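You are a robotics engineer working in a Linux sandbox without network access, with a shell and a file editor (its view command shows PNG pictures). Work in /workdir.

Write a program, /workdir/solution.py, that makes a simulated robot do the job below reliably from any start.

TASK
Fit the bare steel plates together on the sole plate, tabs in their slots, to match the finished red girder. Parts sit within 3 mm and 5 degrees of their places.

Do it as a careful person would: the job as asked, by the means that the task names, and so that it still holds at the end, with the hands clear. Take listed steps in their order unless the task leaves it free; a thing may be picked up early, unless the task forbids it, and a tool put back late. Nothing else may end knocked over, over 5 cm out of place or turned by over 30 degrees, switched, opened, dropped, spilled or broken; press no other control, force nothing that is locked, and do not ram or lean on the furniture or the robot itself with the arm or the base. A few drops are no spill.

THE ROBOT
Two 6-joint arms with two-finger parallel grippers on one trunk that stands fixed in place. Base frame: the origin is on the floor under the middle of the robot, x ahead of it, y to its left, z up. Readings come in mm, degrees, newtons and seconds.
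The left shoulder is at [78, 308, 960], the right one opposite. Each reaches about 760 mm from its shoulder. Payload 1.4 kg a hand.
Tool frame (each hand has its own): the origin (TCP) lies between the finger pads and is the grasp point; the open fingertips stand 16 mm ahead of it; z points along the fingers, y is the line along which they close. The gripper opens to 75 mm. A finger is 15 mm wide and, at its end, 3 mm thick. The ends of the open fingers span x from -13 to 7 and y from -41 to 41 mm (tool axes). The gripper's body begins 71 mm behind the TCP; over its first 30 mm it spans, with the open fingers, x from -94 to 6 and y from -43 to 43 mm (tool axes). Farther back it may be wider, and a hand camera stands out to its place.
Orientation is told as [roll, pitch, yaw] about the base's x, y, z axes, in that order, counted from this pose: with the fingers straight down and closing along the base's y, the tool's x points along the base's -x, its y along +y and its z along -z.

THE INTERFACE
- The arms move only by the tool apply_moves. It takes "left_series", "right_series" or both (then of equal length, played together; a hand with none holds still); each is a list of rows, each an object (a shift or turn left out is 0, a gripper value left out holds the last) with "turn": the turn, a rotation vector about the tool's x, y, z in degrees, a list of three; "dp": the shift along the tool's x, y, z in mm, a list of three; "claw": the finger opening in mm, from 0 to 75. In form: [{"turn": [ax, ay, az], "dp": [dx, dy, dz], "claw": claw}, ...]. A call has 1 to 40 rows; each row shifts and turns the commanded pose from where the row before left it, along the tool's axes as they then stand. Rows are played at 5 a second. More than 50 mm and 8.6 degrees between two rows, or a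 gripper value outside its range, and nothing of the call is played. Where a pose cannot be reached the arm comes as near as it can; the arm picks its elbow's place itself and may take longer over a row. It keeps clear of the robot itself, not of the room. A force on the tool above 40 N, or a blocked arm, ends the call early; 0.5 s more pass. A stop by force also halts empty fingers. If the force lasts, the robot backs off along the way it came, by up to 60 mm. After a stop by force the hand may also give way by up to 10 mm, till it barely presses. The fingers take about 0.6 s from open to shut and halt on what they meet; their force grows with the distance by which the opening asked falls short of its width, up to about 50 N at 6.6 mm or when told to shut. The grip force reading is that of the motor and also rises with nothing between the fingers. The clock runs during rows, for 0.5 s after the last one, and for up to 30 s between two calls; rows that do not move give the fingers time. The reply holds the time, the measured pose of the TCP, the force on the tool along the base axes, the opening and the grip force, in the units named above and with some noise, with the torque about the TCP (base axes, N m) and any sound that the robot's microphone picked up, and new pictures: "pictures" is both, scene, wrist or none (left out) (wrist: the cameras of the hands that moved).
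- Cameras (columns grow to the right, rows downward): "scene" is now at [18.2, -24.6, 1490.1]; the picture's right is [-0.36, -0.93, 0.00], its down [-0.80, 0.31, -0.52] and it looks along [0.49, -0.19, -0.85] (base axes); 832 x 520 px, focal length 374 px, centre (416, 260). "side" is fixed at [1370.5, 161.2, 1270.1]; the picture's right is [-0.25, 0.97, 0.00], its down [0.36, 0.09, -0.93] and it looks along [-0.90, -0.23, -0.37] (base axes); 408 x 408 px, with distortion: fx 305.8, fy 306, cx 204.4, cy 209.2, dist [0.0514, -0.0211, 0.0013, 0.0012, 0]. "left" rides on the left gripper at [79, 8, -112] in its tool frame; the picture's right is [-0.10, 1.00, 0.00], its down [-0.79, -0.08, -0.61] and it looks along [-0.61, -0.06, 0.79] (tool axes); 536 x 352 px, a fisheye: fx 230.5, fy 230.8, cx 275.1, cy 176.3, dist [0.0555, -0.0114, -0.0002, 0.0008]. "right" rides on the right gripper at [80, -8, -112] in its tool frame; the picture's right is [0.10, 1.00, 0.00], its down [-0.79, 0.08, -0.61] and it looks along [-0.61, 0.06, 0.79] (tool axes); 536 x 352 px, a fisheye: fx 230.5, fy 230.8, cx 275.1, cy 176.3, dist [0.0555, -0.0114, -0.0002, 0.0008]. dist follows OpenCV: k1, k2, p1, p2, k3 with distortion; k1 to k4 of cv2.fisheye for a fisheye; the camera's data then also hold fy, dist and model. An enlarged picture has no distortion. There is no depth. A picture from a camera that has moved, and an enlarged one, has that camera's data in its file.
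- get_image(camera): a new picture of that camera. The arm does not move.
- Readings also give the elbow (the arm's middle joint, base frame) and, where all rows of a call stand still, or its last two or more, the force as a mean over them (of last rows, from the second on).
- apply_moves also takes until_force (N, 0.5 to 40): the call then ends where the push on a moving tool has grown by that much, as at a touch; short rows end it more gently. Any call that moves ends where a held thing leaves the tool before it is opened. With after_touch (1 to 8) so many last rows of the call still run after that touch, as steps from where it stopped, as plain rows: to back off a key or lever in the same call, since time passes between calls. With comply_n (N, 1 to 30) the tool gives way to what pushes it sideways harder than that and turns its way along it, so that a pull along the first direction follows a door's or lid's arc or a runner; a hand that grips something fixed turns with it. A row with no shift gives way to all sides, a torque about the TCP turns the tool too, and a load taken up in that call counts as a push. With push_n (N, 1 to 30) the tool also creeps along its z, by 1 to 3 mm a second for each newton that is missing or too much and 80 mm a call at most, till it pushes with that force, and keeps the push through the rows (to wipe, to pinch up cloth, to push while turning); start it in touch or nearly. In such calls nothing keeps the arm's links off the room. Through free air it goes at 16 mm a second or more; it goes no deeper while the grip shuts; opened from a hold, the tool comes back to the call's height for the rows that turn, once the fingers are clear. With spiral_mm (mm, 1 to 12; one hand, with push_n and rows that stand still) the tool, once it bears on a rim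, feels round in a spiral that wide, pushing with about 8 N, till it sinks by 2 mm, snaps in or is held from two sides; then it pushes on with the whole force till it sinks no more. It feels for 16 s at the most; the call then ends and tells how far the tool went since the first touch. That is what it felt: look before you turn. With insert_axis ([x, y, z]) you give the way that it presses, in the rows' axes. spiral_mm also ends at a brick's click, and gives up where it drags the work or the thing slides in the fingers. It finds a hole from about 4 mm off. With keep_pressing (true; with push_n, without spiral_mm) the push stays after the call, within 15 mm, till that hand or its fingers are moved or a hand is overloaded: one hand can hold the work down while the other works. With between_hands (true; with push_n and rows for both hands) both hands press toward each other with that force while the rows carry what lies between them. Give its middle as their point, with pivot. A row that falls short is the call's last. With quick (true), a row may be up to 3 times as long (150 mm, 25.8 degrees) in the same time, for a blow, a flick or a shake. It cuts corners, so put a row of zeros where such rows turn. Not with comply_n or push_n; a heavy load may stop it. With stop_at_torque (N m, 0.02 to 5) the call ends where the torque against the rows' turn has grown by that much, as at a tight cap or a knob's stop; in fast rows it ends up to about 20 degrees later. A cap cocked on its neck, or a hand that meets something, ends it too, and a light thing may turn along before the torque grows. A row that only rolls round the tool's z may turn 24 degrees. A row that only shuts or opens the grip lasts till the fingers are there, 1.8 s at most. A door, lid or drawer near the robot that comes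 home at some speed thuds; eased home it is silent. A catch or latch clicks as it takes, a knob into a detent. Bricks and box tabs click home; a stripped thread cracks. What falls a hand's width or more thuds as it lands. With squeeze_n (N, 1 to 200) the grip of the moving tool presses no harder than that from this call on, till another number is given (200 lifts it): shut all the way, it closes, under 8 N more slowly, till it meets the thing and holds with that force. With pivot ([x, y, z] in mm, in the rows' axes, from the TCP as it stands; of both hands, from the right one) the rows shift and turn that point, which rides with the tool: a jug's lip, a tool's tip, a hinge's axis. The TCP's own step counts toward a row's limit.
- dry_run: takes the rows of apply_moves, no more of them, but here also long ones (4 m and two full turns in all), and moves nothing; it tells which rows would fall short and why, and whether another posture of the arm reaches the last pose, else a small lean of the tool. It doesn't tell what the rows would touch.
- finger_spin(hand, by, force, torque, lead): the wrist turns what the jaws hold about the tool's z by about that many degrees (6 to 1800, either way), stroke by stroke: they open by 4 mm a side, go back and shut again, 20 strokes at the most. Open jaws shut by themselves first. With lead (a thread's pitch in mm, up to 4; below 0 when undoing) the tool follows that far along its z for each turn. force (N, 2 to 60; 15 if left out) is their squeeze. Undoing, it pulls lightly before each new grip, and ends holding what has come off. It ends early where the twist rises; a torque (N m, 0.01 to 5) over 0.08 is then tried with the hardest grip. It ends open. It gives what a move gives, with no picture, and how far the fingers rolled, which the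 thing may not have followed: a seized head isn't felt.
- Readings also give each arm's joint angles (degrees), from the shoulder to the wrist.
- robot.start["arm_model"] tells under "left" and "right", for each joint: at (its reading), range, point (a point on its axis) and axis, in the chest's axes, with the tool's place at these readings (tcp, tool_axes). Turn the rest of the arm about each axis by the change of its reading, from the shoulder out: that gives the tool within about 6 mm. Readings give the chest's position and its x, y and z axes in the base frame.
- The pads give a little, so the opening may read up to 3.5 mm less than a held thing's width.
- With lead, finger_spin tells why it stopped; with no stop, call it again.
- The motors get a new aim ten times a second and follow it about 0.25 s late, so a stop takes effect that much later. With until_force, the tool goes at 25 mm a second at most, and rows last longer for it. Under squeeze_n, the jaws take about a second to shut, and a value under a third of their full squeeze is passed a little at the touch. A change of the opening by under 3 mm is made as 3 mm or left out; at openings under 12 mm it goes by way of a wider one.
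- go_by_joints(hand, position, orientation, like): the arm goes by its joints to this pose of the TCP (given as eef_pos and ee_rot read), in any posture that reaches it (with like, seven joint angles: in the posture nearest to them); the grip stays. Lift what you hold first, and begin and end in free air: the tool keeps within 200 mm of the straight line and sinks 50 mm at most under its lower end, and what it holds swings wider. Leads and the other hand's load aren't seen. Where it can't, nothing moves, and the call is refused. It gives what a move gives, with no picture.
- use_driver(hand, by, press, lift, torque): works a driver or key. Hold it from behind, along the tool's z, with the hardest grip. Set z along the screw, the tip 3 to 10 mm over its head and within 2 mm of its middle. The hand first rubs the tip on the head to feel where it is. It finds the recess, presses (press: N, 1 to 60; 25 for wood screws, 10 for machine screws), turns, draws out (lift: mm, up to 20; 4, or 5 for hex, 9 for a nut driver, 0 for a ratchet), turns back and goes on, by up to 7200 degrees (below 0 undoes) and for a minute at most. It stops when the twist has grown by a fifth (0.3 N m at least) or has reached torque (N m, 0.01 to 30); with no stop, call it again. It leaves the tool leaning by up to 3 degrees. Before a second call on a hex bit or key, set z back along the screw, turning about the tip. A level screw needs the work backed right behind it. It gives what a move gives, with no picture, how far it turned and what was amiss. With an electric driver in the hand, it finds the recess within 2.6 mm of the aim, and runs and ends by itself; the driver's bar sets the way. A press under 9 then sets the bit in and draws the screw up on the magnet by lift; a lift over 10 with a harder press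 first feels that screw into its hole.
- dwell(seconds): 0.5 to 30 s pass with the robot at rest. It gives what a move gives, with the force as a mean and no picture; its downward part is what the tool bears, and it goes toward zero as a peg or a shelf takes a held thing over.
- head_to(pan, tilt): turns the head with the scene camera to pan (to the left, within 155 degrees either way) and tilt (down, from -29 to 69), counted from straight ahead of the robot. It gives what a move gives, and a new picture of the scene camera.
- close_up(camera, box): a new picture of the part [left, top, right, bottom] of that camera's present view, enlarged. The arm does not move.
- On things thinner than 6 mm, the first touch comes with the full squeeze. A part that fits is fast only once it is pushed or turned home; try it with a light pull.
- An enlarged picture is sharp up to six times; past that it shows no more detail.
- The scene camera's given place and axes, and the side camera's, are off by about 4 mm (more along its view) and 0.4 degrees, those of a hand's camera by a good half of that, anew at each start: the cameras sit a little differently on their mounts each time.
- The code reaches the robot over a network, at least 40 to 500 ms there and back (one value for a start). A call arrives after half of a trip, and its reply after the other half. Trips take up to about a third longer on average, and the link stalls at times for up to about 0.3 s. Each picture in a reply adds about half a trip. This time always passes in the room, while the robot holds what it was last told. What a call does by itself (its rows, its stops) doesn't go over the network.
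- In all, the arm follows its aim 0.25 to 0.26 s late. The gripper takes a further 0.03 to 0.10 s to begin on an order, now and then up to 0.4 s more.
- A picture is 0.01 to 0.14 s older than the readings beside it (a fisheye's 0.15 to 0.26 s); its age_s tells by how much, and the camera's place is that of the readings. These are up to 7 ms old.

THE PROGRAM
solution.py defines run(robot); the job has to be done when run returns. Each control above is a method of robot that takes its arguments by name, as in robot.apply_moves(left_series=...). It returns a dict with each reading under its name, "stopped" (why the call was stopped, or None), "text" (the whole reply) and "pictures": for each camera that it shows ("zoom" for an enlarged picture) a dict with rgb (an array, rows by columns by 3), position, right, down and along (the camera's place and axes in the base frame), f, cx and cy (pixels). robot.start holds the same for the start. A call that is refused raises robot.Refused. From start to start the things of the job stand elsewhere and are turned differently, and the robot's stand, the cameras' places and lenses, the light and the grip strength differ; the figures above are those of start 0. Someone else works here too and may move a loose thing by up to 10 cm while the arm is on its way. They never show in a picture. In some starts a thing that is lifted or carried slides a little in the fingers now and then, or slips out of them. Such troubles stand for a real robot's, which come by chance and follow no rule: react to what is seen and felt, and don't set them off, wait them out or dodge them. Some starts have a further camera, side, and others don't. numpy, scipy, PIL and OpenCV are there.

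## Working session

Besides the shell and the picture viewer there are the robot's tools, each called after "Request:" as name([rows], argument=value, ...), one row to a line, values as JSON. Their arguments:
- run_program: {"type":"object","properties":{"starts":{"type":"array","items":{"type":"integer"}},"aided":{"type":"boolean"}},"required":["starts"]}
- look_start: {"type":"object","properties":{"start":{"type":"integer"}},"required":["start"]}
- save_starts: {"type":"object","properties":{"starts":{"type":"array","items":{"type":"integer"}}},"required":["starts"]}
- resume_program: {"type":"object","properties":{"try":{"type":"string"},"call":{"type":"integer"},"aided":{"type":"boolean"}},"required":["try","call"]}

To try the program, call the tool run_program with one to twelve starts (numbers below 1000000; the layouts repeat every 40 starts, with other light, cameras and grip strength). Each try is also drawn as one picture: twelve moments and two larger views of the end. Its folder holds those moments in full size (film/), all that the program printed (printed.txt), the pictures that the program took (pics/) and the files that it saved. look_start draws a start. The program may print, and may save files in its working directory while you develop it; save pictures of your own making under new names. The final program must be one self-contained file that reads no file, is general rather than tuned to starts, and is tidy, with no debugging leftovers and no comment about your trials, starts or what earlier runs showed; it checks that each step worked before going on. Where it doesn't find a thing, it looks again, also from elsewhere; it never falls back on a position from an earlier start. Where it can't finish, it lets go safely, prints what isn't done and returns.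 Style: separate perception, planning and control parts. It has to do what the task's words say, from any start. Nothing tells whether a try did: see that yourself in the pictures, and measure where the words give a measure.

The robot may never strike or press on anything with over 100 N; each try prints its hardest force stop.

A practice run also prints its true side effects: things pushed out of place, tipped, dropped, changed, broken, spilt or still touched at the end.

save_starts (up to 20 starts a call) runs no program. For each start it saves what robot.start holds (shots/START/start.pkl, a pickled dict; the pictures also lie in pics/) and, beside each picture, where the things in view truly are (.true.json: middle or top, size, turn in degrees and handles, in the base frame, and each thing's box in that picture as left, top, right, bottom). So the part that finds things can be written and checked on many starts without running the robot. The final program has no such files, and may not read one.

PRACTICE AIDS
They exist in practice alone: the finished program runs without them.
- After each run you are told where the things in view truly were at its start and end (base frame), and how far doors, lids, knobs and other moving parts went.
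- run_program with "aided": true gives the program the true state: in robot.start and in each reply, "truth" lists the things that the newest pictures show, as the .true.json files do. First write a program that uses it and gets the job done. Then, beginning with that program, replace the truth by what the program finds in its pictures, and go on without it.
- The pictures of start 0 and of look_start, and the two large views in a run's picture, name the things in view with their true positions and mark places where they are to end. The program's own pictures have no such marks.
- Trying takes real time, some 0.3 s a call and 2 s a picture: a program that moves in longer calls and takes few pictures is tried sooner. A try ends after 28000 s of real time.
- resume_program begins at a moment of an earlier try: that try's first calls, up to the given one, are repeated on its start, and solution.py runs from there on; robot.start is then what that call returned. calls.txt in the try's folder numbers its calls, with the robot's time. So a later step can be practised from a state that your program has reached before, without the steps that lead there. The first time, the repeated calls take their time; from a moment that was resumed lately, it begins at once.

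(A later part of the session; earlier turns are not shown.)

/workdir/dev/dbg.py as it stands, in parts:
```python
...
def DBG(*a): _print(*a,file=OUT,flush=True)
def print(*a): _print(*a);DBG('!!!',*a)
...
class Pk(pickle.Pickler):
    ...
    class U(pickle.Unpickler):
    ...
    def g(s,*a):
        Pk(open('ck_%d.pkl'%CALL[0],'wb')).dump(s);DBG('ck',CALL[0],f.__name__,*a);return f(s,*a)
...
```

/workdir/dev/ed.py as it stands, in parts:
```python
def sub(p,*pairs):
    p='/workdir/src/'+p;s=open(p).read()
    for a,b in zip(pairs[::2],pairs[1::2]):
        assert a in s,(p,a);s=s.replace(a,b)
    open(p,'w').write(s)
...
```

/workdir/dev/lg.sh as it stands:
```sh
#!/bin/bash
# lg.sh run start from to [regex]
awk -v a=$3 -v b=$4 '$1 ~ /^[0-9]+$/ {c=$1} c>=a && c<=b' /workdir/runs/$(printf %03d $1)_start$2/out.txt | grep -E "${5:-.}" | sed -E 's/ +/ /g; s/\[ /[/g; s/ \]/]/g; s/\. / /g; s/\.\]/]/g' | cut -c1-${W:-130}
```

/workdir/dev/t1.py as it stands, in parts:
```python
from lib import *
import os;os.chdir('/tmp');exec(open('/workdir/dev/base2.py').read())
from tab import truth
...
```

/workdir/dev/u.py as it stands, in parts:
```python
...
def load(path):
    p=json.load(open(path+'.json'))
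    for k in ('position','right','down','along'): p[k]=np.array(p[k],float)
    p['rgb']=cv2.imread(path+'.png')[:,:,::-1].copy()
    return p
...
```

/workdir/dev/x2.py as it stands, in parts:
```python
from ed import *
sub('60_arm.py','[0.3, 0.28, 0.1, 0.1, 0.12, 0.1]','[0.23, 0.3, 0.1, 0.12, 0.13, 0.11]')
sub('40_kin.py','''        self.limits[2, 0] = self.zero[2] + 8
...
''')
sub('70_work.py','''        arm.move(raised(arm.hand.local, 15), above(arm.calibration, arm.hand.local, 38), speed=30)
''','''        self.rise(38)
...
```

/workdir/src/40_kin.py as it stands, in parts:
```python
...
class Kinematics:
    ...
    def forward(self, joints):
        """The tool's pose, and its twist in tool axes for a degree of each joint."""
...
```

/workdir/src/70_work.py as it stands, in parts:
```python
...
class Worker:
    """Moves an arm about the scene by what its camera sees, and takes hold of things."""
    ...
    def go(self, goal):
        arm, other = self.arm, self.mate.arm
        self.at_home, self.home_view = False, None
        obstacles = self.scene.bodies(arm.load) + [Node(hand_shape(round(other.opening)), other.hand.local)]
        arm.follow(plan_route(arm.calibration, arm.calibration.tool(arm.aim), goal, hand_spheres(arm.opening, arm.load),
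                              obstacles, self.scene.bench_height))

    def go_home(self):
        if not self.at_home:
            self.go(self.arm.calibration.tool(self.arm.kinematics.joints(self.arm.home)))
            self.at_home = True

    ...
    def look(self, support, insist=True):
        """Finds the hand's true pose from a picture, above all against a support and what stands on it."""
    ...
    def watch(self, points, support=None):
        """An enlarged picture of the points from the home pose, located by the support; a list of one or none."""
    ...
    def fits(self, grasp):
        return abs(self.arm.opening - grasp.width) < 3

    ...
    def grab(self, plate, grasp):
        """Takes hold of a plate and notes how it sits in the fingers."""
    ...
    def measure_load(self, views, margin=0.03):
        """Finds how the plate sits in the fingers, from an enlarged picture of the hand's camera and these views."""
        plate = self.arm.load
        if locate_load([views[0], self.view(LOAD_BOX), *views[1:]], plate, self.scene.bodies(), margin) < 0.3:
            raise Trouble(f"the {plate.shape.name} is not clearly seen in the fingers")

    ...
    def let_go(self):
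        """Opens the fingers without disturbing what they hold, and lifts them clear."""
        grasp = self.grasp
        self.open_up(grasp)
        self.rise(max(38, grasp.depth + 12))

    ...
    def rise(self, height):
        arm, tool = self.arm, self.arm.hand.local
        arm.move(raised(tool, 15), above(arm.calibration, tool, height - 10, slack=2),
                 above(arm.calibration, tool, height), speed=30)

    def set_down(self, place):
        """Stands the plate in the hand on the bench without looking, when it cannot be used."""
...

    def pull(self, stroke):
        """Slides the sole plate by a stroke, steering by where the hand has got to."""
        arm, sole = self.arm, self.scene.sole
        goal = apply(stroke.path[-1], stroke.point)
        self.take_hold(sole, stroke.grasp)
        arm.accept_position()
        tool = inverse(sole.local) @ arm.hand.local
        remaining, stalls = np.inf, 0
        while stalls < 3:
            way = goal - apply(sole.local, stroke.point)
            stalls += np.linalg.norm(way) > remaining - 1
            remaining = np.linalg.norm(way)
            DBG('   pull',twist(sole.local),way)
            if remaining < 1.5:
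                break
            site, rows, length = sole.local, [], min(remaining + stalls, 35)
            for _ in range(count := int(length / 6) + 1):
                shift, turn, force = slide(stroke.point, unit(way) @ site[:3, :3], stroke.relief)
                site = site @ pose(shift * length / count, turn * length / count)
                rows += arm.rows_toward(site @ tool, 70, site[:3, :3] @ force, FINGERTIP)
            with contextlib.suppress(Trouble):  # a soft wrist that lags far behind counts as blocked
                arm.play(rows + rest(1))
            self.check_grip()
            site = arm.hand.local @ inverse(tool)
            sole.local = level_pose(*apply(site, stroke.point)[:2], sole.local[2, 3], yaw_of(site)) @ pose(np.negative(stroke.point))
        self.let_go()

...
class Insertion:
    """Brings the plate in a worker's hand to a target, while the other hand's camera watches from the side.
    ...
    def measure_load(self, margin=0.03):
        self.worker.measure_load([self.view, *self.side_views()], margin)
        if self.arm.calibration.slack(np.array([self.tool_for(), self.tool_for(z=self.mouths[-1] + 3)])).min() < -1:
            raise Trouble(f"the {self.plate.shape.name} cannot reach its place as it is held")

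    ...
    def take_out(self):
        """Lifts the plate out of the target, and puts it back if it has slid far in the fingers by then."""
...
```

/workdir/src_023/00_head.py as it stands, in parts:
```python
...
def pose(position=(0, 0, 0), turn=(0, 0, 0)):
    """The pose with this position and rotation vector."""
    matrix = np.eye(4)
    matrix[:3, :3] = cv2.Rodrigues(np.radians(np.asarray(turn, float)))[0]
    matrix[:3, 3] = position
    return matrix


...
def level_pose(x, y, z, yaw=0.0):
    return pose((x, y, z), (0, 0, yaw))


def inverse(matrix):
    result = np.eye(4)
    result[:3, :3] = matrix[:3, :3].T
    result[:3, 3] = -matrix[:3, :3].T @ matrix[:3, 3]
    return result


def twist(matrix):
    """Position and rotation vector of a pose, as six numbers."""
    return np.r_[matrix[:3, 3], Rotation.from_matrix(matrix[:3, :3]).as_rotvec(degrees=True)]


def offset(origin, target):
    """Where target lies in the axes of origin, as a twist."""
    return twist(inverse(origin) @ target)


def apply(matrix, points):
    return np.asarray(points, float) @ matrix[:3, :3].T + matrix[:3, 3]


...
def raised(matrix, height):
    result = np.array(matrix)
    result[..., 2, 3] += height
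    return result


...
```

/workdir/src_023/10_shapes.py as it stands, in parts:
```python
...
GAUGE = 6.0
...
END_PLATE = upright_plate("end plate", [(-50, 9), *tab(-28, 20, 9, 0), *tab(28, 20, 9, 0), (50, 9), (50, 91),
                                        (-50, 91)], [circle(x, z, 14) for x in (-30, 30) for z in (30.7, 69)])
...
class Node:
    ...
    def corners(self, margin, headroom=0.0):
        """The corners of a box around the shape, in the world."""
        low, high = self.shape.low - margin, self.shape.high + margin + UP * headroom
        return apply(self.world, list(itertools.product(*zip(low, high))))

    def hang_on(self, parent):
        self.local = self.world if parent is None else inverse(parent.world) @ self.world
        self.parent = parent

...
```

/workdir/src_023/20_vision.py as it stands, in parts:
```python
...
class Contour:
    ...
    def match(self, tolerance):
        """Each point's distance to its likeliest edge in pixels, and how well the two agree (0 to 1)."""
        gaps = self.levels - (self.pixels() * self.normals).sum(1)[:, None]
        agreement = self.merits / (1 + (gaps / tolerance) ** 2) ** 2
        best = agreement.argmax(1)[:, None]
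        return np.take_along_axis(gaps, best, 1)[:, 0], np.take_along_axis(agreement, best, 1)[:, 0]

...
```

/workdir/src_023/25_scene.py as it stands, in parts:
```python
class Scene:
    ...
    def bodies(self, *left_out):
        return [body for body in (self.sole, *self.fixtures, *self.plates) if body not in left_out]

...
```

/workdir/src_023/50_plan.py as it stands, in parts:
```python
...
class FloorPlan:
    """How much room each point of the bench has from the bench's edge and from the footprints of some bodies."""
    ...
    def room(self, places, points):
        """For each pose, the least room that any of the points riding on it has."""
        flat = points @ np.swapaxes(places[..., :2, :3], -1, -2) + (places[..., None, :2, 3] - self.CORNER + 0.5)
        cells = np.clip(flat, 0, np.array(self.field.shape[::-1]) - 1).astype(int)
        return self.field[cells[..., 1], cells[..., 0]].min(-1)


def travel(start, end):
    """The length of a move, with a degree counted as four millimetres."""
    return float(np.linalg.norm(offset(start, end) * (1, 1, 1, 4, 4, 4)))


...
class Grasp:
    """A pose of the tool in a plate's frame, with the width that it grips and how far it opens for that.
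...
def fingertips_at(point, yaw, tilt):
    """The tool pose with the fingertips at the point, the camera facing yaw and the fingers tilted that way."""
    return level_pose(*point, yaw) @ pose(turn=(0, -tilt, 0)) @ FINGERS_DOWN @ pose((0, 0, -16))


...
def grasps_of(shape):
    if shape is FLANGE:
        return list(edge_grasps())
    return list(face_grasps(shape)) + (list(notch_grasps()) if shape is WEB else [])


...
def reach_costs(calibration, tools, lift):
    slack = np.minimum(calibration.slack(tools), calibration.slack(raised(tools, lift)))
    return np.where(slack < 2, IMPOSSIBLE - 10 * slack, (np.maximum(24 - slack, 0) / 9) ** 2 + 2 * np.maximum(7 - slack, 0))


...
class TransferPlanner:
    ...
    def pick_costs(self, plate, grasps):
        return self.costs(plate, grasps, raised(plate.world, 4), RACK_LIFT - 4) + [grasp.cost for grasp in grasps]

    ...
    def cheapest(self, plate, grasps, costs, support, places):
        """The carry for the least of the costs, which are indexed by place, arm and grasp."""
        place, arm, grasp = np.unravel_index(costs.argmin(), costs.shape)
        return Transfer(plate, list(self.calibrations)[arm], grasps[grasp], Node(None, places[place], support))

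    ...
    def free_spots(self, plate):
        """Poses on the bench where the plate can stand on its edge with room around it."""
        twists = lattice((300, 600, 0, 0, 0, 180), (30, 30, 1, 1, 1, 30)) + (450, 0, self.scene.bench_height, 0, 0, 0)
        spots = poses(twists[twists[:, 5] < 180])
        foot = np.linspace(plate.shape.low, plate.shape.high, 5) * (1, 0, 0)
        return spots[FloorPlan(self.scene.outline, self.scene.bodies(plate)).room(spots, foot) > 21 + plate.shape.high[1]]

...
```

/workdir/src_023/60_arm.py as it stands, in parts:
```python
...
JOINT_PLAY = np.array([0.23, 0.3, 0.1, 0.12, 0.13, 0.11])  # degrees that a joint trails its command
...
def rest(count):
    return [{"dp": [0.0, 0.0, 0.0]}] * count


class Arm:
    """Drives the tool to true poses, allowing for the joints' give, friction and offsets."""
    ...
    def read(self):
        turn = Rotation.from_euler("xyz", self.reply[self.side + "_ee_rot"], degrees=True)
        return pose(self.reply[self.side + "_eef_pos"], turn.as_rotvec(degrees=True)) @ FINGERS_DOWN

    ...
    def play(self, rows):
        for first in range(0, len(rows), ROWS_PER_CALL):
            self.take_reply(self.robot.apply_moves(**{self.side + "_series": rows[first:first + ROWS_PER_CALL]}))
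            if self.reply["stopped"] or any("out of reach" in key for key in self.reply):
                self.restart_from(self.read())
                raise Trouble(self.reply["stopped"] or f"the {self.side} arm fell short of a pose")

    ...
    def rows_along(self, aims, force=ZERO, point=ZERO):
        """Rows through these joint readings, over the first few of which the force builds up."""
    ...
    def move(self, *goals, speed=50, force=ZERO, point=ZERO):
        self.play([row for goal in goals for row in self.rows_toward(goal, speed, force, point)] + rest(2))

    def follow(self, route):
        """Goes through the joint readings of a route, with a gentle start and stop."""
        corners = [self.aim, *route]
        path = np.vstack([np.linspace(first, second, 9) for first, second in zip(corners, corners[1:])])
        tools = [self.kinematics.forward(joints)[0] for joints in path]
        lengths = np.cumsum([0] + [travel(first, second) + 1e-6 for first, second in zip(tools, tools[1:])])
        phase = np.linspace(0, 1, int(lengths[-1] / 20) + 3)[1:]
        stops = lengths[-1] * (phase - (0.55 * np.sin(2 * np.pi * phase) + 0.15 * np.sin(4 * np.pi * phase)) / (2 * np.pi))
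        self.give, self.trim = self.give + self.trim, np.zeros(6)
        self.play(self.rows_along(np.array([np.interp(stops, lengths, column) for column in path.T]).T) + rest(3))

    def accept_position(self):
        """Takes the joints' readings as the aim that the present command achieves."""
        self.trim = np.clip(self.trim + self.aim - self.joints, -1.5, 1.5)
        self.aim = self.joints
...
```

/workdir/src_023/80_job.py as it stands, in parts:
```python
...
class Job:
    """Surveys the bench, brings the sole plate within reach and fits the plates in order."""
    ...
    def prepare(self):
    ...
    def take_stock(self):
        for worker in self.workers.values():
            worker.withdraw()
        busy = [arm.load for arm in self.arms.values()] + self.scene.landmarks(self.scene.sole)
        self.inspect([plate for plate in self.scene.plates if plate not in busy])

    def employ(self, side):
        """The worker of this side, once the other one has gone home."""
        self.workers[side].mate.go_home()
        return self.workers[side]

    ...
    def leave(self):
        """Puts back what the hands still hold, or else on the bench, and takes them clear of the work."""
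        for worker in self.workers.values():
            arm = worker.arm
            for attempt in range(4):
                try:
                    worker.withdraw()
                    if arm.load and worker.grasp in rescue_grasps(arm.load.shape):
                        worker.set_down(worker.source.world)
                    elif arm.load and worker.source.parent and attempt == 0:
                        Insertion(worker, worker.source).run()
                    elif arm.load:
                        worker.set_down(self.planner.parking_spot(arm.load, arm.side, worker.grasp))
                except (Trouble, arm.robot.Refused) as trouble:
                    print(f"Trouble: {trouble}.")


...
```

```bash
cd /workdir; python3 - <<'E'
import pickle,numpy as np
np.set_printoptions(precision=1,suppress=True,linewidth=200)
L=pickle.load(open('/workdir/runs/024_start121/log.pkl','rb'))
for n in (122,124,125,126,127,128,129):
    r=L[n]['reply'];print(n,r['left_eef_pos'],r['left_ee_rot'],r['left_joint angles'],L[n]['cmd'][:3,3],[ (k,v) for k,v in r.items() if 'reach' in k or k=='stopped'])
E
for f in $(grep -lE '^[0-9]+ [lr] .*(short by|blocked|force)' runs/0{13,16,17,18,19,20,21,22,23,24}_start*/out.txt); do echo $f; grep -E '^[0-9]+ [lr] ' $f | grep -A2 -E '(short by|blocked|force)' | head -4 | sed -E 's/ +/ /g; s/^([0-9]+ [lr]) \[[^]]*\]/\1/' | cut -c1-190; done
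```

```text
122 [535.8, 227.7, 769.5] [3.2, -36.3, -37.3] [5.7, 41.0, 0.0, 104.5, 0.9, 74.8, -26.0] [534.4 226.7 766.2] [('stopped', None)]
124 [535.0, 227.7, 767.0] [3.1, -36.0, -37.2] [5.7, 41.4, 0.0, 104.4, 1.1, 74.9, -26.0] [516.2 230.3 748.8] [('stopped', None)]
125 [539.6, 226.0, 772.8] [3.1, -37.1, -37.5] [5.6, 41.0, 0.0, 104.0, 0.8, 74.2, -25.9] [516.2 230.3 748.8] [('stopped', None)]
126 [540.6, 225.2, 774.7] [3.3, -37.6, -37.7] [5.6, 40.8, 0.0, 104.2, 0.4, 74.1, -25.9] [516.2 230.3 748.8] [('stopped', None), ('left hand out of reach, approached as far as the arm can', "row 1 (row 1: the arm can't take that pose from this posture; short by 0.0 mm and 5.0 degrees)")]
127 [540.6, 225.3, 774.6] [3.3, -37.6, -37.7] [5.6, 40.8, 0.0, 104.2, 0.4, 74.1, -25.9] [540.6 225.2 774.7] [('stopped', None)]
128 [516.9, 230.3, 782.7] [2.7, -37.0, -37.2] [5.2, 35.9, 0.0, 110.3, -0.1, 73.8, -26.1] [541.7 225.4 812.5] [('stopped', None)]
129 [204.4, 471.3, 961.4] [0.3, -29.5, -11.8] [-60.5, -17.3, 0.0, 123.6, 63.7, 62.2, -69.7] [226.3 466.3 984.5] [('stopped', None)]
runs/013_start52/out.txt
27 r err [-10.8 -0.6 -17.8 1.5 1.8 -0.6] F [3.3, 0.0, -0.1] w 16.7 stopped in row 3 (right hand): the force on the tool passed its limit at 40 N (the readings are from after the stop); the c
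28 r err [-2.2 -0.3 -2.1 0.5 0.7 -0.3] F [4.6, -0.8, 0.4] w 16.7 
29 r err [-4. -0.7 -9.8 1.2 1.5 -0.8] F [10.4, 0.3, -2.1] w 16.7 
runs/016_start52/out.txt
184 r err [-46.9 -17.7 -53.9 -1.5 15.1 -0.5] F [0.3, 0.2, -2.0] w 5.6 stopped in row 17 (right hand): the arm was blocked; the commanded pose is now the measured one
185 r err [ 5.4 3. 10.6 0.8 -3.8 -0.1] F [0.9, 1.0, -2.6] w 5.6 
186 r err [ 5.3 -0.1 -8.5 0.6 -3.9 0.2] F [0.6, 0.0, -3.7] w 5.6 
runs/019_start25/out.txt
33 l err [-1.6 -0.2 0.7 0. 0. 0.2] F [1.1, 0.4, -1.7] w 12.4 stopped in row 14 (left hand): the arm was blocked; the commanded pose is now the measured one
34 l err [ 0.2 0. 0.2 -0.2 -0. -0. ] F [0.2, 0.0, -0.1] w 12.4 
35 l err [-0.2 -1.4 1.1 -0.3 -0.1 0.2] F [-0.5, 0.7, 0.9] w 17.5 
--
runs/020_start116/out.txt
71 l err [ -5.4 178.6 -44.1 39.5 -45.6 -3.8] F [1.8, -2.2, -1.7] w 56.5 !!! row 5 (row 5: the arm would meet the robot's body; short by 9.0 mm and 0.0 degrees)
72 l err [ 0.3 -1.9 6.3 -1.5 -1.2 1.3] F [0.6, 0.4, -1.8] w 56.5 
73 l err [ 2.9 -0.9 -9.7 -1.8 -0.4 1.4] F [1.3, 0.6, -1.1] w 56.5 
runs/020_start81/out.txt
100 r err [ 9.6 -7.1 4.1 -0.1 0.5 -0.2] F [0.2, -0.8, -0.5] w 68.0 !!! row 5 (row 5: the arm would meet the robot's body; short by 4.0 mm and 0.0 degrees)
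101 r err [-0. 0. 0. 0. -0. -0.] F [1.2, 0.0, -0.5] w 68.0 
102 r err [ 0.4 -0.1 -4.1 -0.5 -0. 0.3] F [0.0, 0.7, 0.1] w 68.0 
--
runs/022_start81/out.txt
88 l err [-11.4 13. -43.9 -8.8 -3.6 2.3] F [0.4, 0.3, -2.8] w 19.5 stopped in row 12 (left hand): the arm was blocked; the commanded pose is now the measured one
89 l err [-5.1 4.6 -2.1 -0.4 -0.7 -0.2] F [0.6, 0.5, -2.2] w 19.5 stopped in row 14 (left hand): the arm was blocked; the commanded pose is now the measured one
90 l err [-8.3 5.3 -4.6 -0.7 -0.8 -0.1] F [-0.3, 0.6, -3.1] w 19.5 stopped in row 14 (left hand): the arm was blocked; the commanded pose is now the measured one
91 l err [-5.3 6.6 -4.6 -0.6 -0.7 0.4] F [0.6, 0.0, -3.0] w 19.5 stopped in row 14 (left hand): the arm was blocked; the commanded pose is now the measured one
runs/024_start121/out.txt
126 l err [ 4.8 -2.7 5.2 0.1 -1.3 -0.4] F [0.5, 0.1, 0.0] w 67.3 !!! row 1 (row 1: the arm can't take that pose from this posture; short by 0.0 mm and 5.0 degrees)
127 l err [ 0. 0.1 -0.1 0. 0. 0. ] F [-0.2, 0.5, 0.2] w 67.3 
128 l err [-23.9 5. -27. -0.6 0.6 0.5] F [0.3, -0.7, -1.0] w 67.3 
runs/024_start48/out.txt
104 l err [ 1.7 -2.1 5.9 -0.1 -1.7 -0.6] F [0.0, -0.6, -0.4] w 0.0 stopped in row 1 (left hand): the force on the tool passed its limit at 40 N (the readings are from after the stop); the co
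105 l err [-0.4 1. -0.7 0. 0.4 0.1] F [0.4, 0.7, -0.1] w 0.0 
106 l err [-1.9 1.8 -1.5 -0.3 0.5 0.4] F [-0.3, 0.2, 0.2] w 12.9 
```

```bash
cd /workdir; cat src/00_head.py; sed -n '/^GAUGE/,$p' src/10_shapes.py | sed -n '/^def \(plate\|upright\|circle\|rect\|mirror\|box\)/,$p'
```

```text
"""Builds a tab-and-slot girder from loose steel plates with two soft arms.

Perception fits the edges of plate models to the pictures of the head and hand
cameras, planning chooses arms, grasps and paths, and control servoes each
plate into its slots and checks the result.
"""
import contextlib
import copy
import functools
import itertools

import cv2
import numpy as np
from scipy import ndimage
from scipy.optimize import linear_sum_assignment
from scipy.spatial import cKDTree
from scipy.spatial.transform import Rotation

# ---------------------------------------------------------------------------
# Geometry (millimetres and degrees; poses are 4 x 4 matrices)
# ---------------------------------------------------------------------------

UP = np.array([0.0, 0.0, 1.0])
FINGERS_DOWN = np.diag([-1.0, 1.0, -1.0, 1.0])


def unit(vector):
    return vector / np.maximum(np.linalg.norm(vector, axis=-1, keepdims=True), 1e-12)


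def pose(position=(0, 0, 0), turn=(0, 0, 0)):
    """The pose with this position and rotation vector."""
    matrix = np.eye(4)
    matrix[:3, :3] = cv2.Rodrigues(np.radians(np.asarray(turn, float)))[0]
    matrix[:3, 3] = position
    return matrix


def poses(twists):
    """The poses for many rows of a position and a rotation vector."""
    matrices = np.tile(np.eye(4), (len(twists), 1, 1))
    matrices[:, :3, :3] = Rotation.from_rotvec(twists[:, 3:], degrees=True).as_matrix()
    matrices[:, :3, 3] = twists[:, :3]
    return matrices


def lattice(spans, steps):
    """All the rows whose entries run from minus their span to plus it, in these steps."""
    counts = np.floor(np.divide(spans, steps) + 1e-6).astype(int)
    return (np.indices(2 * counts + 1).reshape(len(counts), -1).T - counts) * np.asarray(steps, float)


def level_pose(x, y, z, yaw=0.0):
    return pose((x, y, z), (0, 0, yaw))


def inverse(matrix):
    result = np.eye(4)
    result[:3, :3] = matrix[:3, :3].T
    result[:3, 3] = -matrix[:3, :3].T @ matrix[:3, 3]
    return result


def twist(matrix):
    """Position and rotation vector of a pose, as six numbers."""
    return np.r_[matrix[:3, 3], Rotation.from_matrix(matrix[:3, :3]).as_rotvec(degrees=True)]


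def offset(origin, target):
    """Where target lies in the axes of origin, as a twist."""
    return twist(inverse(origin) @ target)


def apply(matrix, points):
    return np.asarray(points, float) @ matrix[:3, :3].T + matrix[:3, 3]


def yaw_of(matrix):
    return float(np.degrees(np.arctan2(matrix[1, 0], matrix[0, 0])))


def tilt_of(matrix):
    return float(np.degrees(np.arccos(np.clip(matrix[2, 2], -1, 1))))


def raised(matrix, height):
    result = np.array(matrix)
    result[..., 2, 3] += height
    return result


def between(start, end, share):
    """The pose that lies this share of the straight way from start to end."""
    result = start @ pose(turn=offset(start, end)[3:] * share)
    result[:3, 3] += (end[:3, 3] - start[:3, 3]) * share
    return result


def wrapped(angle, period=360.0):
    return (angle + period / 2) % period - period / 2


def level_hull(points):
    """The points that span the hull of them all as seen from above, counter-clockwise."""
    return points[cv2.convexHull(points[:, :2].astype(np.float32), returnPoints=False)[:, 0]]


def evenly_along(line, count):
    lengths = np.r_[0, np.cumsum(np.linalg.norm(np.diff(line, axis=0), axis=1))]
    return np.array([np.interp(np.linspace(0, lengths[-1], count), lengths, column) for column in line.T]).T


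def rectangle(x, y, length, width):
    return [(x + i * length / 2, y + j * width / 2) for i, j in ((-1, -1), (1, -1), (1, 1), (-1, 1))]


def circle(x, y, diameter):
    angles = np.radians(np.arange(0, 360, 22.5))
    return list(zip(x + diameter / 2 * np.cos(angles), y + diameter / 2 * np.sin(angles)))


def tab(x, width, root, tip):
    """Corners of a chamfered tab, in counter-clockwise order."""
    way = np.sign(root - tip)
    flank = [(width / 2, root), (width / 2, tip + way * TAB_CHAMFER), (width / 2 - TAB_CHAMFER, tip)]
    return [(x - way * a, b) for a, b in flank] + [(x + way * a, b) for a, b in flank[::-1]]


def notch(x, mouth, end):
    """Corners of an open slot with a chamfered mouth, in counter-clockwise order."""
    way = np.sign(end - mouth)
    flank = [(SLOT / 2 + CHAMFER, mouth), (SLOT / 2, mouth + way * CHAMFER), (SLOT / 2, end)]
    return [(x - way * a, b) for a, b in flank] + [(x + way * a, b) for a, b in flank[::-1]]


def block(x, y, z, length, width, height, holes=()):
    return Prism(rectangle(0, 0, length, width), holes, height, pose((x, y, z + height / 2)))


def upright_plate(name, outline, holes=()):
    return Shape(name, Prism(outline, holes, GAUGE, UPRIGHT))


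def rack(name, length, width, rail_places, rail_length):
    rails = [block(x, y + side * 8, 8, rail_length, 8, RAIL_HEIGHT) for x, y in rail_places for side in (-1, 1)]
    return Shape(name, block(0, 0, 0, length, width, 8), *rails)


def fingertips(opening):
    """The outline of both fingertips in the tool frame, as the hand's camera sees it."""
    rim = np.array([(6, 15, -30), (6, 11.5, -22), (6, 7.5, -12), (6, 5.9, -2), (6, 3, 14), (6, 0, 14),
                    (-4.7, 0, 14), (-14.5, 0.3, 6), (-22, 0.5, -2), (-42, 1.4, -30)]) + (0, opening / 2, 0)
    return Wire([rim, rim * (1, -1, 1)])


SOLE = Shape("sole plate", block(0, 0, 0, 260, 110, 10,
                                 [rectangle(x, 0, 25, SLOT) for x in (-85, 85)]
                                 + [rectangle(x, y, SLOT, 21) for x in (-114, 114) for y in (-28, 28)]))
FLANGE = Shape("flange plate", block(0, 0, 0, 219, 58, GAUGE,
                                     [rectangle(x, 0, 19, SLOT) for x in (-30, 30)]
                                     + [rectangle(x, y, SLOT, 13) for x in (-80, 80) for y in (-16, 16)]))
WEB = upright_plate("web", [(-110, 9), *tab(-85, 24, 9, 0), *tab(85, 24, 9, 0), (110, 9), (110, 73),
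                            *notch(60, 73, 40.3), *tab(30, 18, 73, 78.4), *notch(0, 73, 40.3),
                            *tab(-30, 18, 73, 78.4), *notch(-60, 73, 40.3), (-110, 73)])
STIFFENER = upright_plate("stiffener", [(-50, 0), *notch(0, 0, 33), (50, 0), (50, 14),
                                        (28, 63.4), (-28, 63.4), (-50, 14)])
END_PLATE = upright_plate("end plate", [(-50, 9), *tab(-28, 20, 9, 0), *tab(28, 20, 9, 0), (50, 9), (50, 91),
                                        (-50, 91)], [circle(x, z, 14) for x in (-30, 30) for z in (30.7, 69)])
CLEAT = upright_plate("cleat", [(-28, 5.4), *tab(-16, 12, 5.4, 0), *tab(16, 12, 5.4, 0), (28, 5.4), (28, 57.4),
                                *notch(0, 57.4, 24.5), (-28, 57.4)], [circle(x, 41.4, 11) for x in (-17, 17)])
GUSSET = upright_plate("gusset", [(-35, 0), *notch(20, 0, 21), (36, 0), (36, 46), (7, 46), (-35, 7.5)])

PLATE_RACK = rack("plate rack", 124, 250, [(0, y) for y in range(-100, 101, 50)], 90)
CLEAT_RACK = rack("cleat rack", 110, 200, [(0, y) for y in range(-75, 76, 50)], 70)
WEB_RACK = rack("web rack", 250, 56, [(-85, 0), (85, 0)], 50)
BEARER = Shape("bearer", block(0, 0, 0, 180, 76, 8), *[block(x, 0, 8, 15, 72, 14) for x in (-55, 55)])

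NEWTONS = {WEB: 6.4, STIFFENER: 2.3, END_PLATE: 3.7, FLANGE: 5.6, CLEAT: 1.2, GUSSET: 1.1, SOLE: 21.3}
PLACES = ([(WEB, level_pose(0, 0, 1))]
          + [(STIFFENER, level_pose(x, 0, 10, 90)) for x in (0, -60, 60)]
          + [(FLANGE, level_pose(0, 0, 74))]
          + [(END_PLATE, level_pose(x, 0, 1, 90)) for x in (-114, 114)]
          + [(CLEAT, level_pose(80, 0, 74.6, 90)), (GUSSET, level_pose(60, 0, 80))]
          + [(CLEAT, level_pose(-80, 0, 74.6, 90)), (GUSSET, level_pose(-60, 0, 80, 180))])
SAMPLE = Shape("sample girder", *SOLE.prisms, *[shape.prisms[0].moved(place) for shape, place in PLACES])
STOCK = {PLATE_RACK: ([level_pose(0, y, 8) for y in range(-100, 101, 50)], [STIFFENER] * 3 + [END_PLATE] * 2),
         CLEAT_RACK: ([level_pose(0, y, 8) for y in range(-75, 76, 50)], [CLEAT, GUSSET] * 2),
         WEB_RACK: ([level_pose(0, 0, 8)], [WEB])}


class Node:
    """A frame that hangs on a parent frame, with or without a shape."""

    def __init__(self, shape=None, local=None, parent=None):
        self.shape, self.parent = shape, parent
        self.local = np.eye(4) if local is None else local

    @property
    def world(self):
        return self.local if self.parent is None else self.parent.world @ self.local

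    def corners(self, margin, headroom=0.0):
        """The corners of a box around the shape, in the world."""
        low, high = self.shape.low - margin, self.shape.high + margin + UP * headroom
        return apply(self.world, list(itertools.product(*zip(low, high))))

    def hang_on(self, parent):
        self.local = self.world if parent is None else inverse(parent.world) @ self.world
        self.parent = parent

    def rides_on(self, other):
        return self is other or (self.parent is not None and self.parent.rides_on(other))


def restore(places):
    for node, place in places.items():
        node.local = place
```

```bash
cd /workdir; python3 - <<'E'
import re,glob,numpy as np
v=[]
for f in glob.glob('/workdir/runs/0[12][39]_start*/out.txt'):
    last={}
    if '013' in f: continue
    for l in open(f):
        m=re.match(r'(\d+) ([lr]) \[(.*?)\] err \[(.*?)\]',l)
        if m:
            p=np.array(m[3].split(),float);e=np.array(m[4].split(),float)
            if m[2] in last and np.linalg.norm(p[:3]-last[m[2]][:3])>90: v.append((np.linalg.norm(e*(1,1,1,4,4,4)),f[14:25],m[1]))
            last[m[2]]=p
v.sort();print(len(v),np.percentile([x[0] for x in v],[50,90,99]),[(round(a),b,c) for a,b,c in v[-12:]])
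E
cat dev/h2.py; sed -n '/^def hunt/,$p' src/28_hunt.py
```

```text
714 [ 2.40416306  4.26039874 26.56614283] [(11, '023_start32', '128'), (12, '019_start41', '303'), (18, '023_start48', '573'), (19, '019_start41', '37'), (28, '019_start26', '269'), (28, '023_start35', '36'), (36, '019_start29', '59'), (45, '019_start29', '253'), (48, '023_start29', '58'), (66, '019_start31', '332'), (79, '023_start39', '37'), (171, '023_start48', '533')]
# practice harness: lets plates fall on purpose, to exercise the recovery
DROPS={}
RNG=np.random.default_rng(0)
_irun=Insertion.run
def irun(s):
    p=s.plate
    if s.support is s.scene.sole and DROPS.get(p.shape,0)>0:
        DROPS[p.shape]-=1;w=s.worker;a=s.arm
        A=a.hand.local;B=above(a.calibration,s.waypoint(s.top+6),22);sp=hand_spheres(a.opening,p)
        for k in range(500):
            T=between(A,B,RNG.uniform(0,1));T=pose(np.r_[RNG.uniform(-40,40,2),0])@T@pose(turn=(RNG.choice([-1,1])*RNG.uniform(*LEAN),0,0))
            T[2,3]=770
            while clearance(T,sp,s.scene.bodies(p),740)<12: T=raised(T,5)
            free=gaps(apply(T@p.local,p.shape.middle)[None],s.scene.bodies(p))[0]
            if a.calibration.slack(T)>10 and free>FREE-k/10: break
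        w.go(T);DBG('DROP',CALL[0],p.shape.name,desc(T));a.grip(60);w.rise(90);a.grip(0);w.check_grip()
    return _irun(s)
Insertion.run=irun
_job=_run
def _run(robot):
    global RNG,FREE,LEAN
    RNG=np.random.default_rng(int(abs(robot.start['left_eef_pos'][0])*10))
    FREE,LEAN=55,(10,18)
    DROPS[END_PLATE]=1
    for i in RNG.choice(4,1,replace=False): DROPS[(WEB,STIFFENER,CLEAT,GUSSET)[i]]=1
    _job(robot)
def build(s):
    s.prepare();s.persist(s.bring_sole_within_reach)
    order=list(DROPS)
    DBG('ORDER',[o.name for o in order])
    for shape in order:
        i=[a for a,b in PLACES].index(shape);DROPS[shape]=1;HOME.clear()
        for p in s.scene.plates: HOME[p]=Node(None,p.local,p.parent)
        try: s.persist(s.fill,i)
        except Done: print('OK',shape.name)
        except Trouble as e:
            print('FAILED',shape.name);s.leave()
            s.scene.plates=[p for p in s.scene.plates if p.shape is not shape or p not in s.scene.lost_at or p.parent is None]
class Done(Exception): pass
HOME={}
def irun2(s):
    if s.support is s.scene.sole and not DROPS.get(s.plate.shape,0):
        h=HOME[s.plate];c=s.arm.calibration
        V=[v for v in (h.local,h.local@HALF_TURN) if c.slack(h.parent.world@v@inverse(s.plate.local))>8 and clearance(h.parent.world@v@inverse(s.plate.local),hand_spheres(28),s.scene.bodies(s.plate))>1]
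        _irun(Insertion(s.worker,Node(None,V[0],h.parent) if V else Node(None,JOB[0].planner.parking_spot(s.plate,s.arm.side,s.worker.grasp))));raise Done
    return irun(s)
JOB=[]
def build2(s): JOB.append(s);build(s)
Insertion.run=irun2;Job.build=build2;ATTEMPTS=3
def hunt(views, shape, scene, region):
    """Looks for a plate within a region's corners, and gives the support and the pose of the best fit."""
    known, trial = scene.bodies(), Node(shape)
    spheres = np.c_[shape.outline, np.zeros(len(shape.outline))]
    witnesses = [Clues(view, known, region, shape) for view in views]

    def candidates(clues, spot):
        """The best of a view's guesses, each at the distance that suits the other views and the things around."""
        guesses = clues.guesses(spot)
        rays = guesses[:, :3] @ np.r_[shape.middle, 1] - clues.view.camera.world[:3, 3]
        lowest = (guesses[:, 2, :3] @ shape.outline.T).min(1) + guesses[:, 2, 3] - scene.bench_height
        places = np.repeat(guesses[None], 30, 0)
        places[..., :3, 3] += (3 * np.arange(30)[:, None] - lowest)[..., None] * rays / rays[:, 2:]
        places = places[np.abs(places[..., :2, 3] - region.mean(0)[:2]).max(-1) < np.ptp(region[:, 0]) * 0.75]
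        scores = sum(np.maximum(witness.scores(places), 0) for witness in witnesses) - places[:, 2, 3] / 100
        best = np.argsort(-scores)[:1500]
        scores = scores[best] - np.maximum(np.abs(clearance(places[best], spheres[::2], known, scene.bench_height)) - 2, 0)
        chosen = []
        for place in places[best[np.argsort(-scores)]]:
            if len(chosen) < 6 and all(np.abs(place - other)[:3].max(0) @ (25, 25, 25, 1) > 20 for other in chosen):
                chosen.append(place)
        return chosen

    def fitted(place):
        trial.local = place
        fit = Fit(views, [trial], known + [trial], {trial: (6, 6, 6, 8, 8, 8)}, (10, 7, 4, 3, 2))
        gain = 0.0
        for contour in fit.contours:
            clues = witnesses[views.index(contour.view)]
            columns, rows = np.clip(np.round(contour.pixels()), 0, contour.view.size - 1).astype(int).T
            new = clues.open[direction_bins(contour.normals), rows, columns]
            gain += (np.minimum(contour.match(1.6)[1] - CHANCE, new) * contour.trust).sum()
        gap = clearance(trial.local, spheres, known, scene.bench_height)
        return (gain * fit.support() / (1 + max(gap / 10 - 0.2, -gap / 2 - 0.75, 0)),
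                max(fit.support(view=view) for view in views), trial.local)

    results = [fitted(place) for clues in witnesses for spot in clues.hot_spots() for place in candidates(clues, spot)]
    results.sort(key=lambda result: -result[0])
    DBG('   hunt',shape.name,len(views),*['%.0f %.2f %s'%(r[0],r[1],np.r_[apply(r[2],shape.middle),tilt_of(r[2])].round()) for r in results[:3]])
    return results[0][1:] if results and results[0][0] > 20 else (0.0, None)
```

```bash
cd /workdir; for a in "23 48 533" "23 39 37" "19 31 332" "23 29 58" "19 29 253" "19 26 269"; do set -- $a; echo "-- $a"; W=150 bash dev/lg.sh $1 $2 $(($3-3)) $(($3+6)) '^[0-9]+ [lr] |====|!!!' | head -6; done
```

```text
-- 23 48 533
===== end plate left [-50.2 -0.1 62.8 0.1 -41.8 1.6] 6.0 sole
533 l [379 317.8 911.1 7.4 -35.7 -14.6] err [-38.7 147.4 67.9 6.3 5.4 -4.1] F [1.0, 1.2, 2.3] w 0.0 stopped in row 13 (left hand): the held thing left
!!! Trouble: stopped in row 13 (left hand): the held thing left the tool; the commanded pose is now the measured one.
534 l [379 318.6 911 7.4 -35.7 -14.5] err [0.1 0.2 -0.1 0 0 -0] F [0.8, 0.6, 0.2] w 0.0 
535 l [379 318.8 911 7.4 -35.7 -14.4] err [-0 0.2 0 0 0 0.1] F [0.8, -0.2, 0.2] w 0.0 
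536 l [379 318.9 911 7.4 -35.7 -14.4] err [-0 0.3 0 0 0 0.1] F [0.4, 0.0, -0.4] w 12.9 
-- 23 39 37
37 r [421.7 -12.4 859.7 3.2 -17 92] err [5.9 -27 32.4 3.3 3.2 -16.1] F [-3.3, -2.9, -6.5] w 5.9 
38 r [415.2 17.3 828.5 0 -20.4 108.3] err [-1 2.7 1.3 0 -0 0.3] F [0.4, 0.3, -6.6] w 5.9 
42 r [413.9 12.8 803 0.5 -20 107.9] err [-1.3 -2.7 -2.2 0.4 0.2 -0.3] F [0.0, -1.3, -6.4] w 5.9 
-- 19 31 332
===== gusset left [-5.3 0 36.3 0 -50 0] 6.0 sole
330 r [224.3 -474.6 984.2 -3.9 -27.5 15.3] err [1.7 -0.2 0.8 -0 0.1 -0] F [1.0, -0.1, 0.3] w 27.8 
331 l [236 450.5 980.7 -6.3 -29.1 -7.1] err [-2.5 0.8 1.9 0 0.1 0.1] F [-0.4, -0.2, 0.4] w 17.9 
332 l [324.6 -177.5 888.3 -0.2 -49.8 -0.2] err [-22.7 40.6 47.1 0.2 0.3 -0.2] F [-1.0, 1.6, 0.6] w 17.9 
333 l [346.1 -216 841.4 -0.4 -50.1 -0] err [-1.3 2.2 0.6 0 -0.1 -0] F [-1.4, 2.2, -0.5] w 17.9 
335 l [348.4 -213.9 806 1 -49.5 -1] err [0.6 3.8 -6.7 1.7 0.5 -1.1] F [-0.6, -0.1, 0.0] w 17.9 
-- 23 29 58
58 r [510.9 -111.7 860.3 2.3 -18.7 93.7] err [-0.6 -12.6 29.9 2.2 1.4 -8.6] F [7.0, 2.2, -5.9] w 5.9 
59 r [511.6 -96.9 832.3 -0.1 -20.7 102.2] err [0.2 2.3 2.1 -0.2 -0.3 0] F [-0.6, 0.1, -5.0] w 5.9 
63 r [511.3 -99.7 808 0.4 -19.8 102.2] err [-0.4 -0.4 0.3 0.3 0.3 -0] F [0.3, -0.1, -5.7] w 5.9 
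-- 19 29 253
253 r [485.3 -254.2 872.4 0.4 -46.2 6] err [22.9 1.4 30.7 0.6 -5.9 -0.7] F [0.3, 0.6, 1.5] w 0.0 stopped in row 30 (right hand): the held thing left t
!!! Trouble: stopped in row 30 (right hand): the held thing left the tool; the commanded pose is now the measured one.
254 r [485.4 -254.2 872.7 0.4 -46.2 6] err [-0 0.5 0.3 0 0 0.1] F [0.6, 0.7, 0.3] w 0.0 
255 r [485.5 -254.6 872.7 0.4 -46.3 5.9] err [0.1 -0.4 0 0 -0.1 -0.1] F [0.8, -0.4, 0.0] w 0.0 
256 r [485.5 -253.8 872.8 0.4 -46.3 6] err [0.1 0.4 0.1 0 -0.1 -0] F [-0.1, 0.6, 1.9] w 13.0 
257 r [484.7 -253.2 907.5 0.3 -46.1 6.1] err [-0.8 1.2 -0.2 -0.1 0.2 0.1] F [-0.5, -0.3, -0.5] w 13.0 
-- 19 26 269
266 l [446.9 -161 854 0.1 -49.3 -2.5] err [0.9 1.7 -1.8 0.4 0.1 -0.3] F [0.6, -0.5, -0.8] w 28.0 
===== cleat right [-18.5 0 38 0 -20 0] 6.0 sole
269 l [249.3 465.3 986.3 -0.8 -26.1 -12.2] err [24.6 2.3 4 -0.1 3 0.2] F [0.2, 0.6, 0.4] w 28.0 
270 l [225.7 462.8 984.7 -0.5 -29.1 -12.3] err [0.9 0.3 2.2 0.3 -0 0] F [-0.2, -1.0, 0.3] w 28.0 
271 r [231.1 -468 984.6 -0.9 -29.9 14.2] err [-0.6 -1.2 0.6 -0.2 -0.1 -0.1] F [0.3, 0.3, -0.2] w 28.0 
272 r [434.1 -315.4 844.2 0.1 -19.7 0.1] err [-0.4 0.5 -0.6 0.2 0.3 0.3] F [-0.6, -0.5, 0.7] w 28.0 
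```

```bash
cd /workdir; cat dev/ed.py; python3 - <<'E'
import sys;sys.path.insert(0,'/workdir/dev')
from ed import *
sub('60_arm.py','''        self.play(self.rows_along(np.array([np.interp(stops, lengths, column) for column in path.T]).T) + rest(3))
''','''        self.play(self.rows_along(np.array([np.interp(stops, lengths, column) for column in path.T]).T) + rest(3))
        if travel(self.read(), tools[-1]) > 20:  # so far off in free air, the rows count from another command than ours
            self.aim = self.joints
            self.command = self.kinematics.forward(self.aim + self.give + JOINT_PLAY * self.heading)[0]
''')
sub('28_hunt.py','results[0][0] > 20','results[0][0] > 30')
sub('70_work.py','''    def pull(self, stroke):''','''    def lay_back(self):
        """Lays a fallen plate down where it was picked up, however it hangs in the fingers by now."""
        plate = self.arm.load
        place = self.source.world @ self.grasp.tool @ plate.local
        before, now = (apply(frame, plate.shape.outline)[:, 2].min() for frame in (self.source.world, place))
        self.set_down(raised(place, max(before - now, 0) + 4))

    def pull(self, stroke):''')
sub('80_job.py','worker.set_down(worker.source.world)','worker.lay_back()')
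E
cat > dev/h3.py <<'E'
# practice harness: lays an end plate flat and compares pinches
def variants(tilt,sh,z):
    out=[]
    for angle,face,yaw in itertools.product((-57.4,57.4),(90,-90),(0,180)):
        frame = pose((0, 0, 49.85), (0, angle, 0)) @ pose(turn=(face, 0, 0)) @ level_pose(0, 0, -GAUGE / 2, yaw)
        out.append(Grasp(frame @ fingertips_at((sh, 0, z), 0, tilt),63,68,GAUGE,0,frame[:3,2]))
    return out
KINDS=[('diag%d %g %g'%a,variants(*a)) for a in ((8,-0.5,0.8),(0,-1.5,0),(14,0.3,1),(8,-0.5,-1),(-8,-2,0))]
_grip=Arm.grip
def grip(a,o):
    w=a.opening;_grip(a,o)
    if o==0 and w>60: DBG('PINCH',a.opening)
Arm.grip=grip
Worker.fits=lambda s,g: abs(s.arm.opening-g.width)<(3 if g.width<50 else 6)
def build(s):
    s.prepare();sc=s.scene;P=s.planner
    G=grasps_of(END_PLATE)
    p=min([p for p in sc.plates if p.shape is END_PLATE],key=lambda p:P.pick_costs(p,G).min())
    t=P.cheapest(p,G,P.pick_costs(p,G)[None],None,[np.eye(4)]);w=s.employ(t.side);a=w.arm
    a.command=a.command@pose((15,-10,12),(2,3,0))
    w.grab(p,t.grasp);Insertion(w,w.source).take_out()
    spots=P.free_spots(p);room=FloorPlan(sc.outline,sc.bodies(p)).room(spots,np.array([[0,-45,0.]]))
    c=reach_costs(a.calibration,spots@pose(turn=(22,0,0))@inverse(p.local),30)-np.minimum(room,110)/5+np.linalg.norm(spots[:,:2,3]-(380,200),axis=1)/25
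    T=raised(spots[c.argmin()],3)@pose(turn=(22,0,0))@inverse(p.local)
    w.go(raised(T,25));a.move(T);a.grip(75);a.load=None;w.grasp=None;p.hang_on(None);w.rise(60);w.go_home()
    fresh=False
    for name,G in KINDS:
        try:
            if not fresh: s.take_stock()
            fresh=False
            c=P.pick_costs(p,G);DBG('=====',name,c.min(),twist(p.world))
            if c.min()>500: continue
            t=P.cheapest(p,G,c[None],None,[np.eye(4)]);w=s.employ(t.side);a=w.arm
            w.grab(p,t.grasp);T=a.hand.local;L=p.local;w0=a.opening
            a.move(T,raised(T,45),speed=25);U=raised(T,75)
            V=max([U@pose(turn=q) for q in ((30,0,0),(-30,0,0))],key=a.calibration.slack);W=max([U@pose(turn=q) for q in ((0,30,0),(0,-30,0))],key=a.calibration.slack)
            a.move(U,V,U,W,U,raised(T,45),speed=80)
            w.measure_load([w.look(None),*w.mate.watch(p.corners(30))])
            print(name,'width',w0,a.opening,'slid',offset(np.eye(4),p.local@inverse(L)))
            a.move(T,speed=25);p.parent,p.local=None,w.source.local;w.let_go();fresh=True
        except Trouble as e:
            print(name,'Trouble',e)
            if a.load and w.fits(w.grasp): w.lay_back()
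Job.build=build
E
bash dev/mk.sh dev/h3.py
```

```text
def sub(p,*pairs):
    p='/workdir/src/'+p;s=open(p).read()
    for a,b in zip(pairs[::2],pairs[1::2]):
        assert a in s,(p,a);s=s.replace(a,b)
    open(p,'w').write(s)
def cut(p,a,b,new):
    p='/workdir/src/'+p;s=open(p).read();i=s.index(a);j=s.index(b,i) if b else len(s);open(p,'w').write(s[:i]+new+s[j:])
2724 solution.py
```

```bash
cd /workdir; grep -c lay_back solution.py; tail -3 solution.py | cut -c1-100; ls runs | tail -3
```

```text
3
            print(name,'Trouble',e)
            if a.load and w.fits(w.grasp): w.lay_back()
Job.build=build
023_start48
024_start121
024_start48
```

Request:
run_program(starts=[48,121])

```text
start 48: the program ran to its end; ended at 332 s after 172 calls; force stops 0; side effects: none; picture: runs/025_start48/film.png
truly, at the start (base frame, mm): sole plate middle [594.0, 123.0, 745.0], turned -92.0 degrees; slotted web middle [550.0, -240.0, 787.0], turned -90.0 degrees; stiffener middle [450.0, 400.0, 780.0], turned 0.0 degrees; stiffener middle [450.0, 350.0, 780.0], turned 0.0 degrees; stiffener middle [450.0, 250.0, 780.0], turned 0.0 degrees; girder end plate middle [450.0, 450.0, 793.0], turned 0.0 degrees; girder end plate middle [450.0, 300.0, 793.0], turned 0.0 degrees; flange plate middle [335.0, 70.0, 765.0], turned -90.0 degrees; purlin cleat middle [400.0, -215.0, 777.0], turned 0.0 degrees; purlin cleat middle [400.0, -265.0, 777.0], turned 0.0 degrees; slotted gusset middle [400.0, -165.0, 771.0], turned 0.0 degrees; slotted gusset middle [400.0, -315.0, 771.0], turned 0.0 degrees
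truly, at the end (base frame, mm): sole plate middle [594.0, 123.0, 745.0], turned -92.0 degrees; slotted web middle [550.0, -240.0, 787.0], turned -90.0 degrees; stiffener middle [450.0, 400.0, 780.0], turned 0.0 degrees; stiffener middle [450.0, 350.0, 780.0], turned 0.0 degrees; stiffener middle [450.0, 250.0, 780.0], turned 0.0 degrees; girder end plate middle [450.0, 450.0, 793.0], turned 0.0 degrees; girder end plate middle [459.0, 167.0, 743.0], turned -5.0 degrees; flange plate middle [335.0, 70.0, 765.0], turned -90.0 degrees; purlin cleat middle [400.0, -215.0, 777.0], turned 0.0 degrees; purlin cleat middle [400.0, -265.0, 777.0], turned 0.0 degrees; slotted gusset middle [400.0, -165.0, 771.0], turned 0.0 degrees; slotted gusset middle [400.0, -315.0, 771.0], turned 0.0 degrees
diag8 -0.5 0.8 width 63.8 63.6 slid [ 0.1 -0.  -0.5 -0.3  0.2 -0.8]
diag0 -1.5 0 width 63.6 63.6 slid [-0.1  0.3  0.   0.3  0.3  0.9]
diag14 0.3 1 Trouble the fingers do not get around the end plate
Not properly fitted: web, stiffener, stiffener, stiffener, flange plate, end plate, end plate, cleat, gusset, cleat, gusset.

start 121: the program ran to its end; ended at 378 s after 169 calls; force stops 0; side effects: none; picture: runs/025_start121/film.png
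truly, at the start (base frame, mm): sole plate middle [406.0, 31.0, 745.0], turned 90.0 degrees; slotted web middle [500.0, -240.0, 787.0], turned -90.0 degrees; stiffener middle [400.0, 400.0, 780.0], turned 0.0 degrees; stiffener middle [400.0, 350.0, 780.0], turned 0.0 degrees; stiffener middle [400.0, 250.0, 780.0], turned 0.0 degrees; girder end plate middle [400.0, 450.0, 793.0], turned 0.0 degrees; girder end plate middle [400.0, 300.0, 793.0], turned 0.0 degrees; flange plate middle [285.0, 70.0, 765.0], turned -90.0 degrees; purlin cleat middle [350.0, -215.0, 777.0], turned 0.0 degrees; purlin cleat middle [350.0, -265.0, 777.0], turned 0.0 degrees; slotted gusset middle [350.0, -165.0, 771.0], turned 0.0 degrees; slotted gusset middle [350.0, -315.0, 771.0], turned 0.0 degrees
truly, at the end (base frame, mm): sole plate middle [406.0, 31.0, 745.0], turned 90.0 degrees; slotted web middle [500.0, -240.0, 787.0], turned -90.0 degrees; stiffener middle [400.0, 400.0, 780.0], turned 0.0 degrees; stiffener middle [400.0, 350.0, 780.0], turned 0.0 degrees; stiffener middle [400.0, 250.0, 780.0], turned 0.0 degrees; girder end plate middle [400.0, 450.0, 793.0], turned 0.0 degrees; girder end plate middle [543.0, 256.0, 743.0], turned 2.0 degrees; flange plate middle [285.0, 70.0, 765.0], turned -90.0 degrees; purlin cleat middle [350.0, -215.0, 777.0], turned 0.0 degrees; purlin cleat middle [350.0, -265.0, 777.0], turned 0.0 degrees; slotted gusset middle [350.0, -165.0, 771.0], turned 0.0 degrees; slotted gusset middle [350.0, -315.0, 771.0], turned 0.0 degrees
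diag8 -0.5 0.8 width 63.6 63.6 slid [-0.3  0.  -0.2 -0.6  0.7 -1. ]
diag0 -1.5 0 Trouble stopped in row 26 (left hand): the held thing left the tool; the commanded pose is now the measured one
diag14 0.3 1 Trouble the fingers do not get around the end plate
Not properly fitted: web, stiffener, stiffener, stiffener, flange plate, end plate, end plate, cleat, gusset, cleat, gusset.
```

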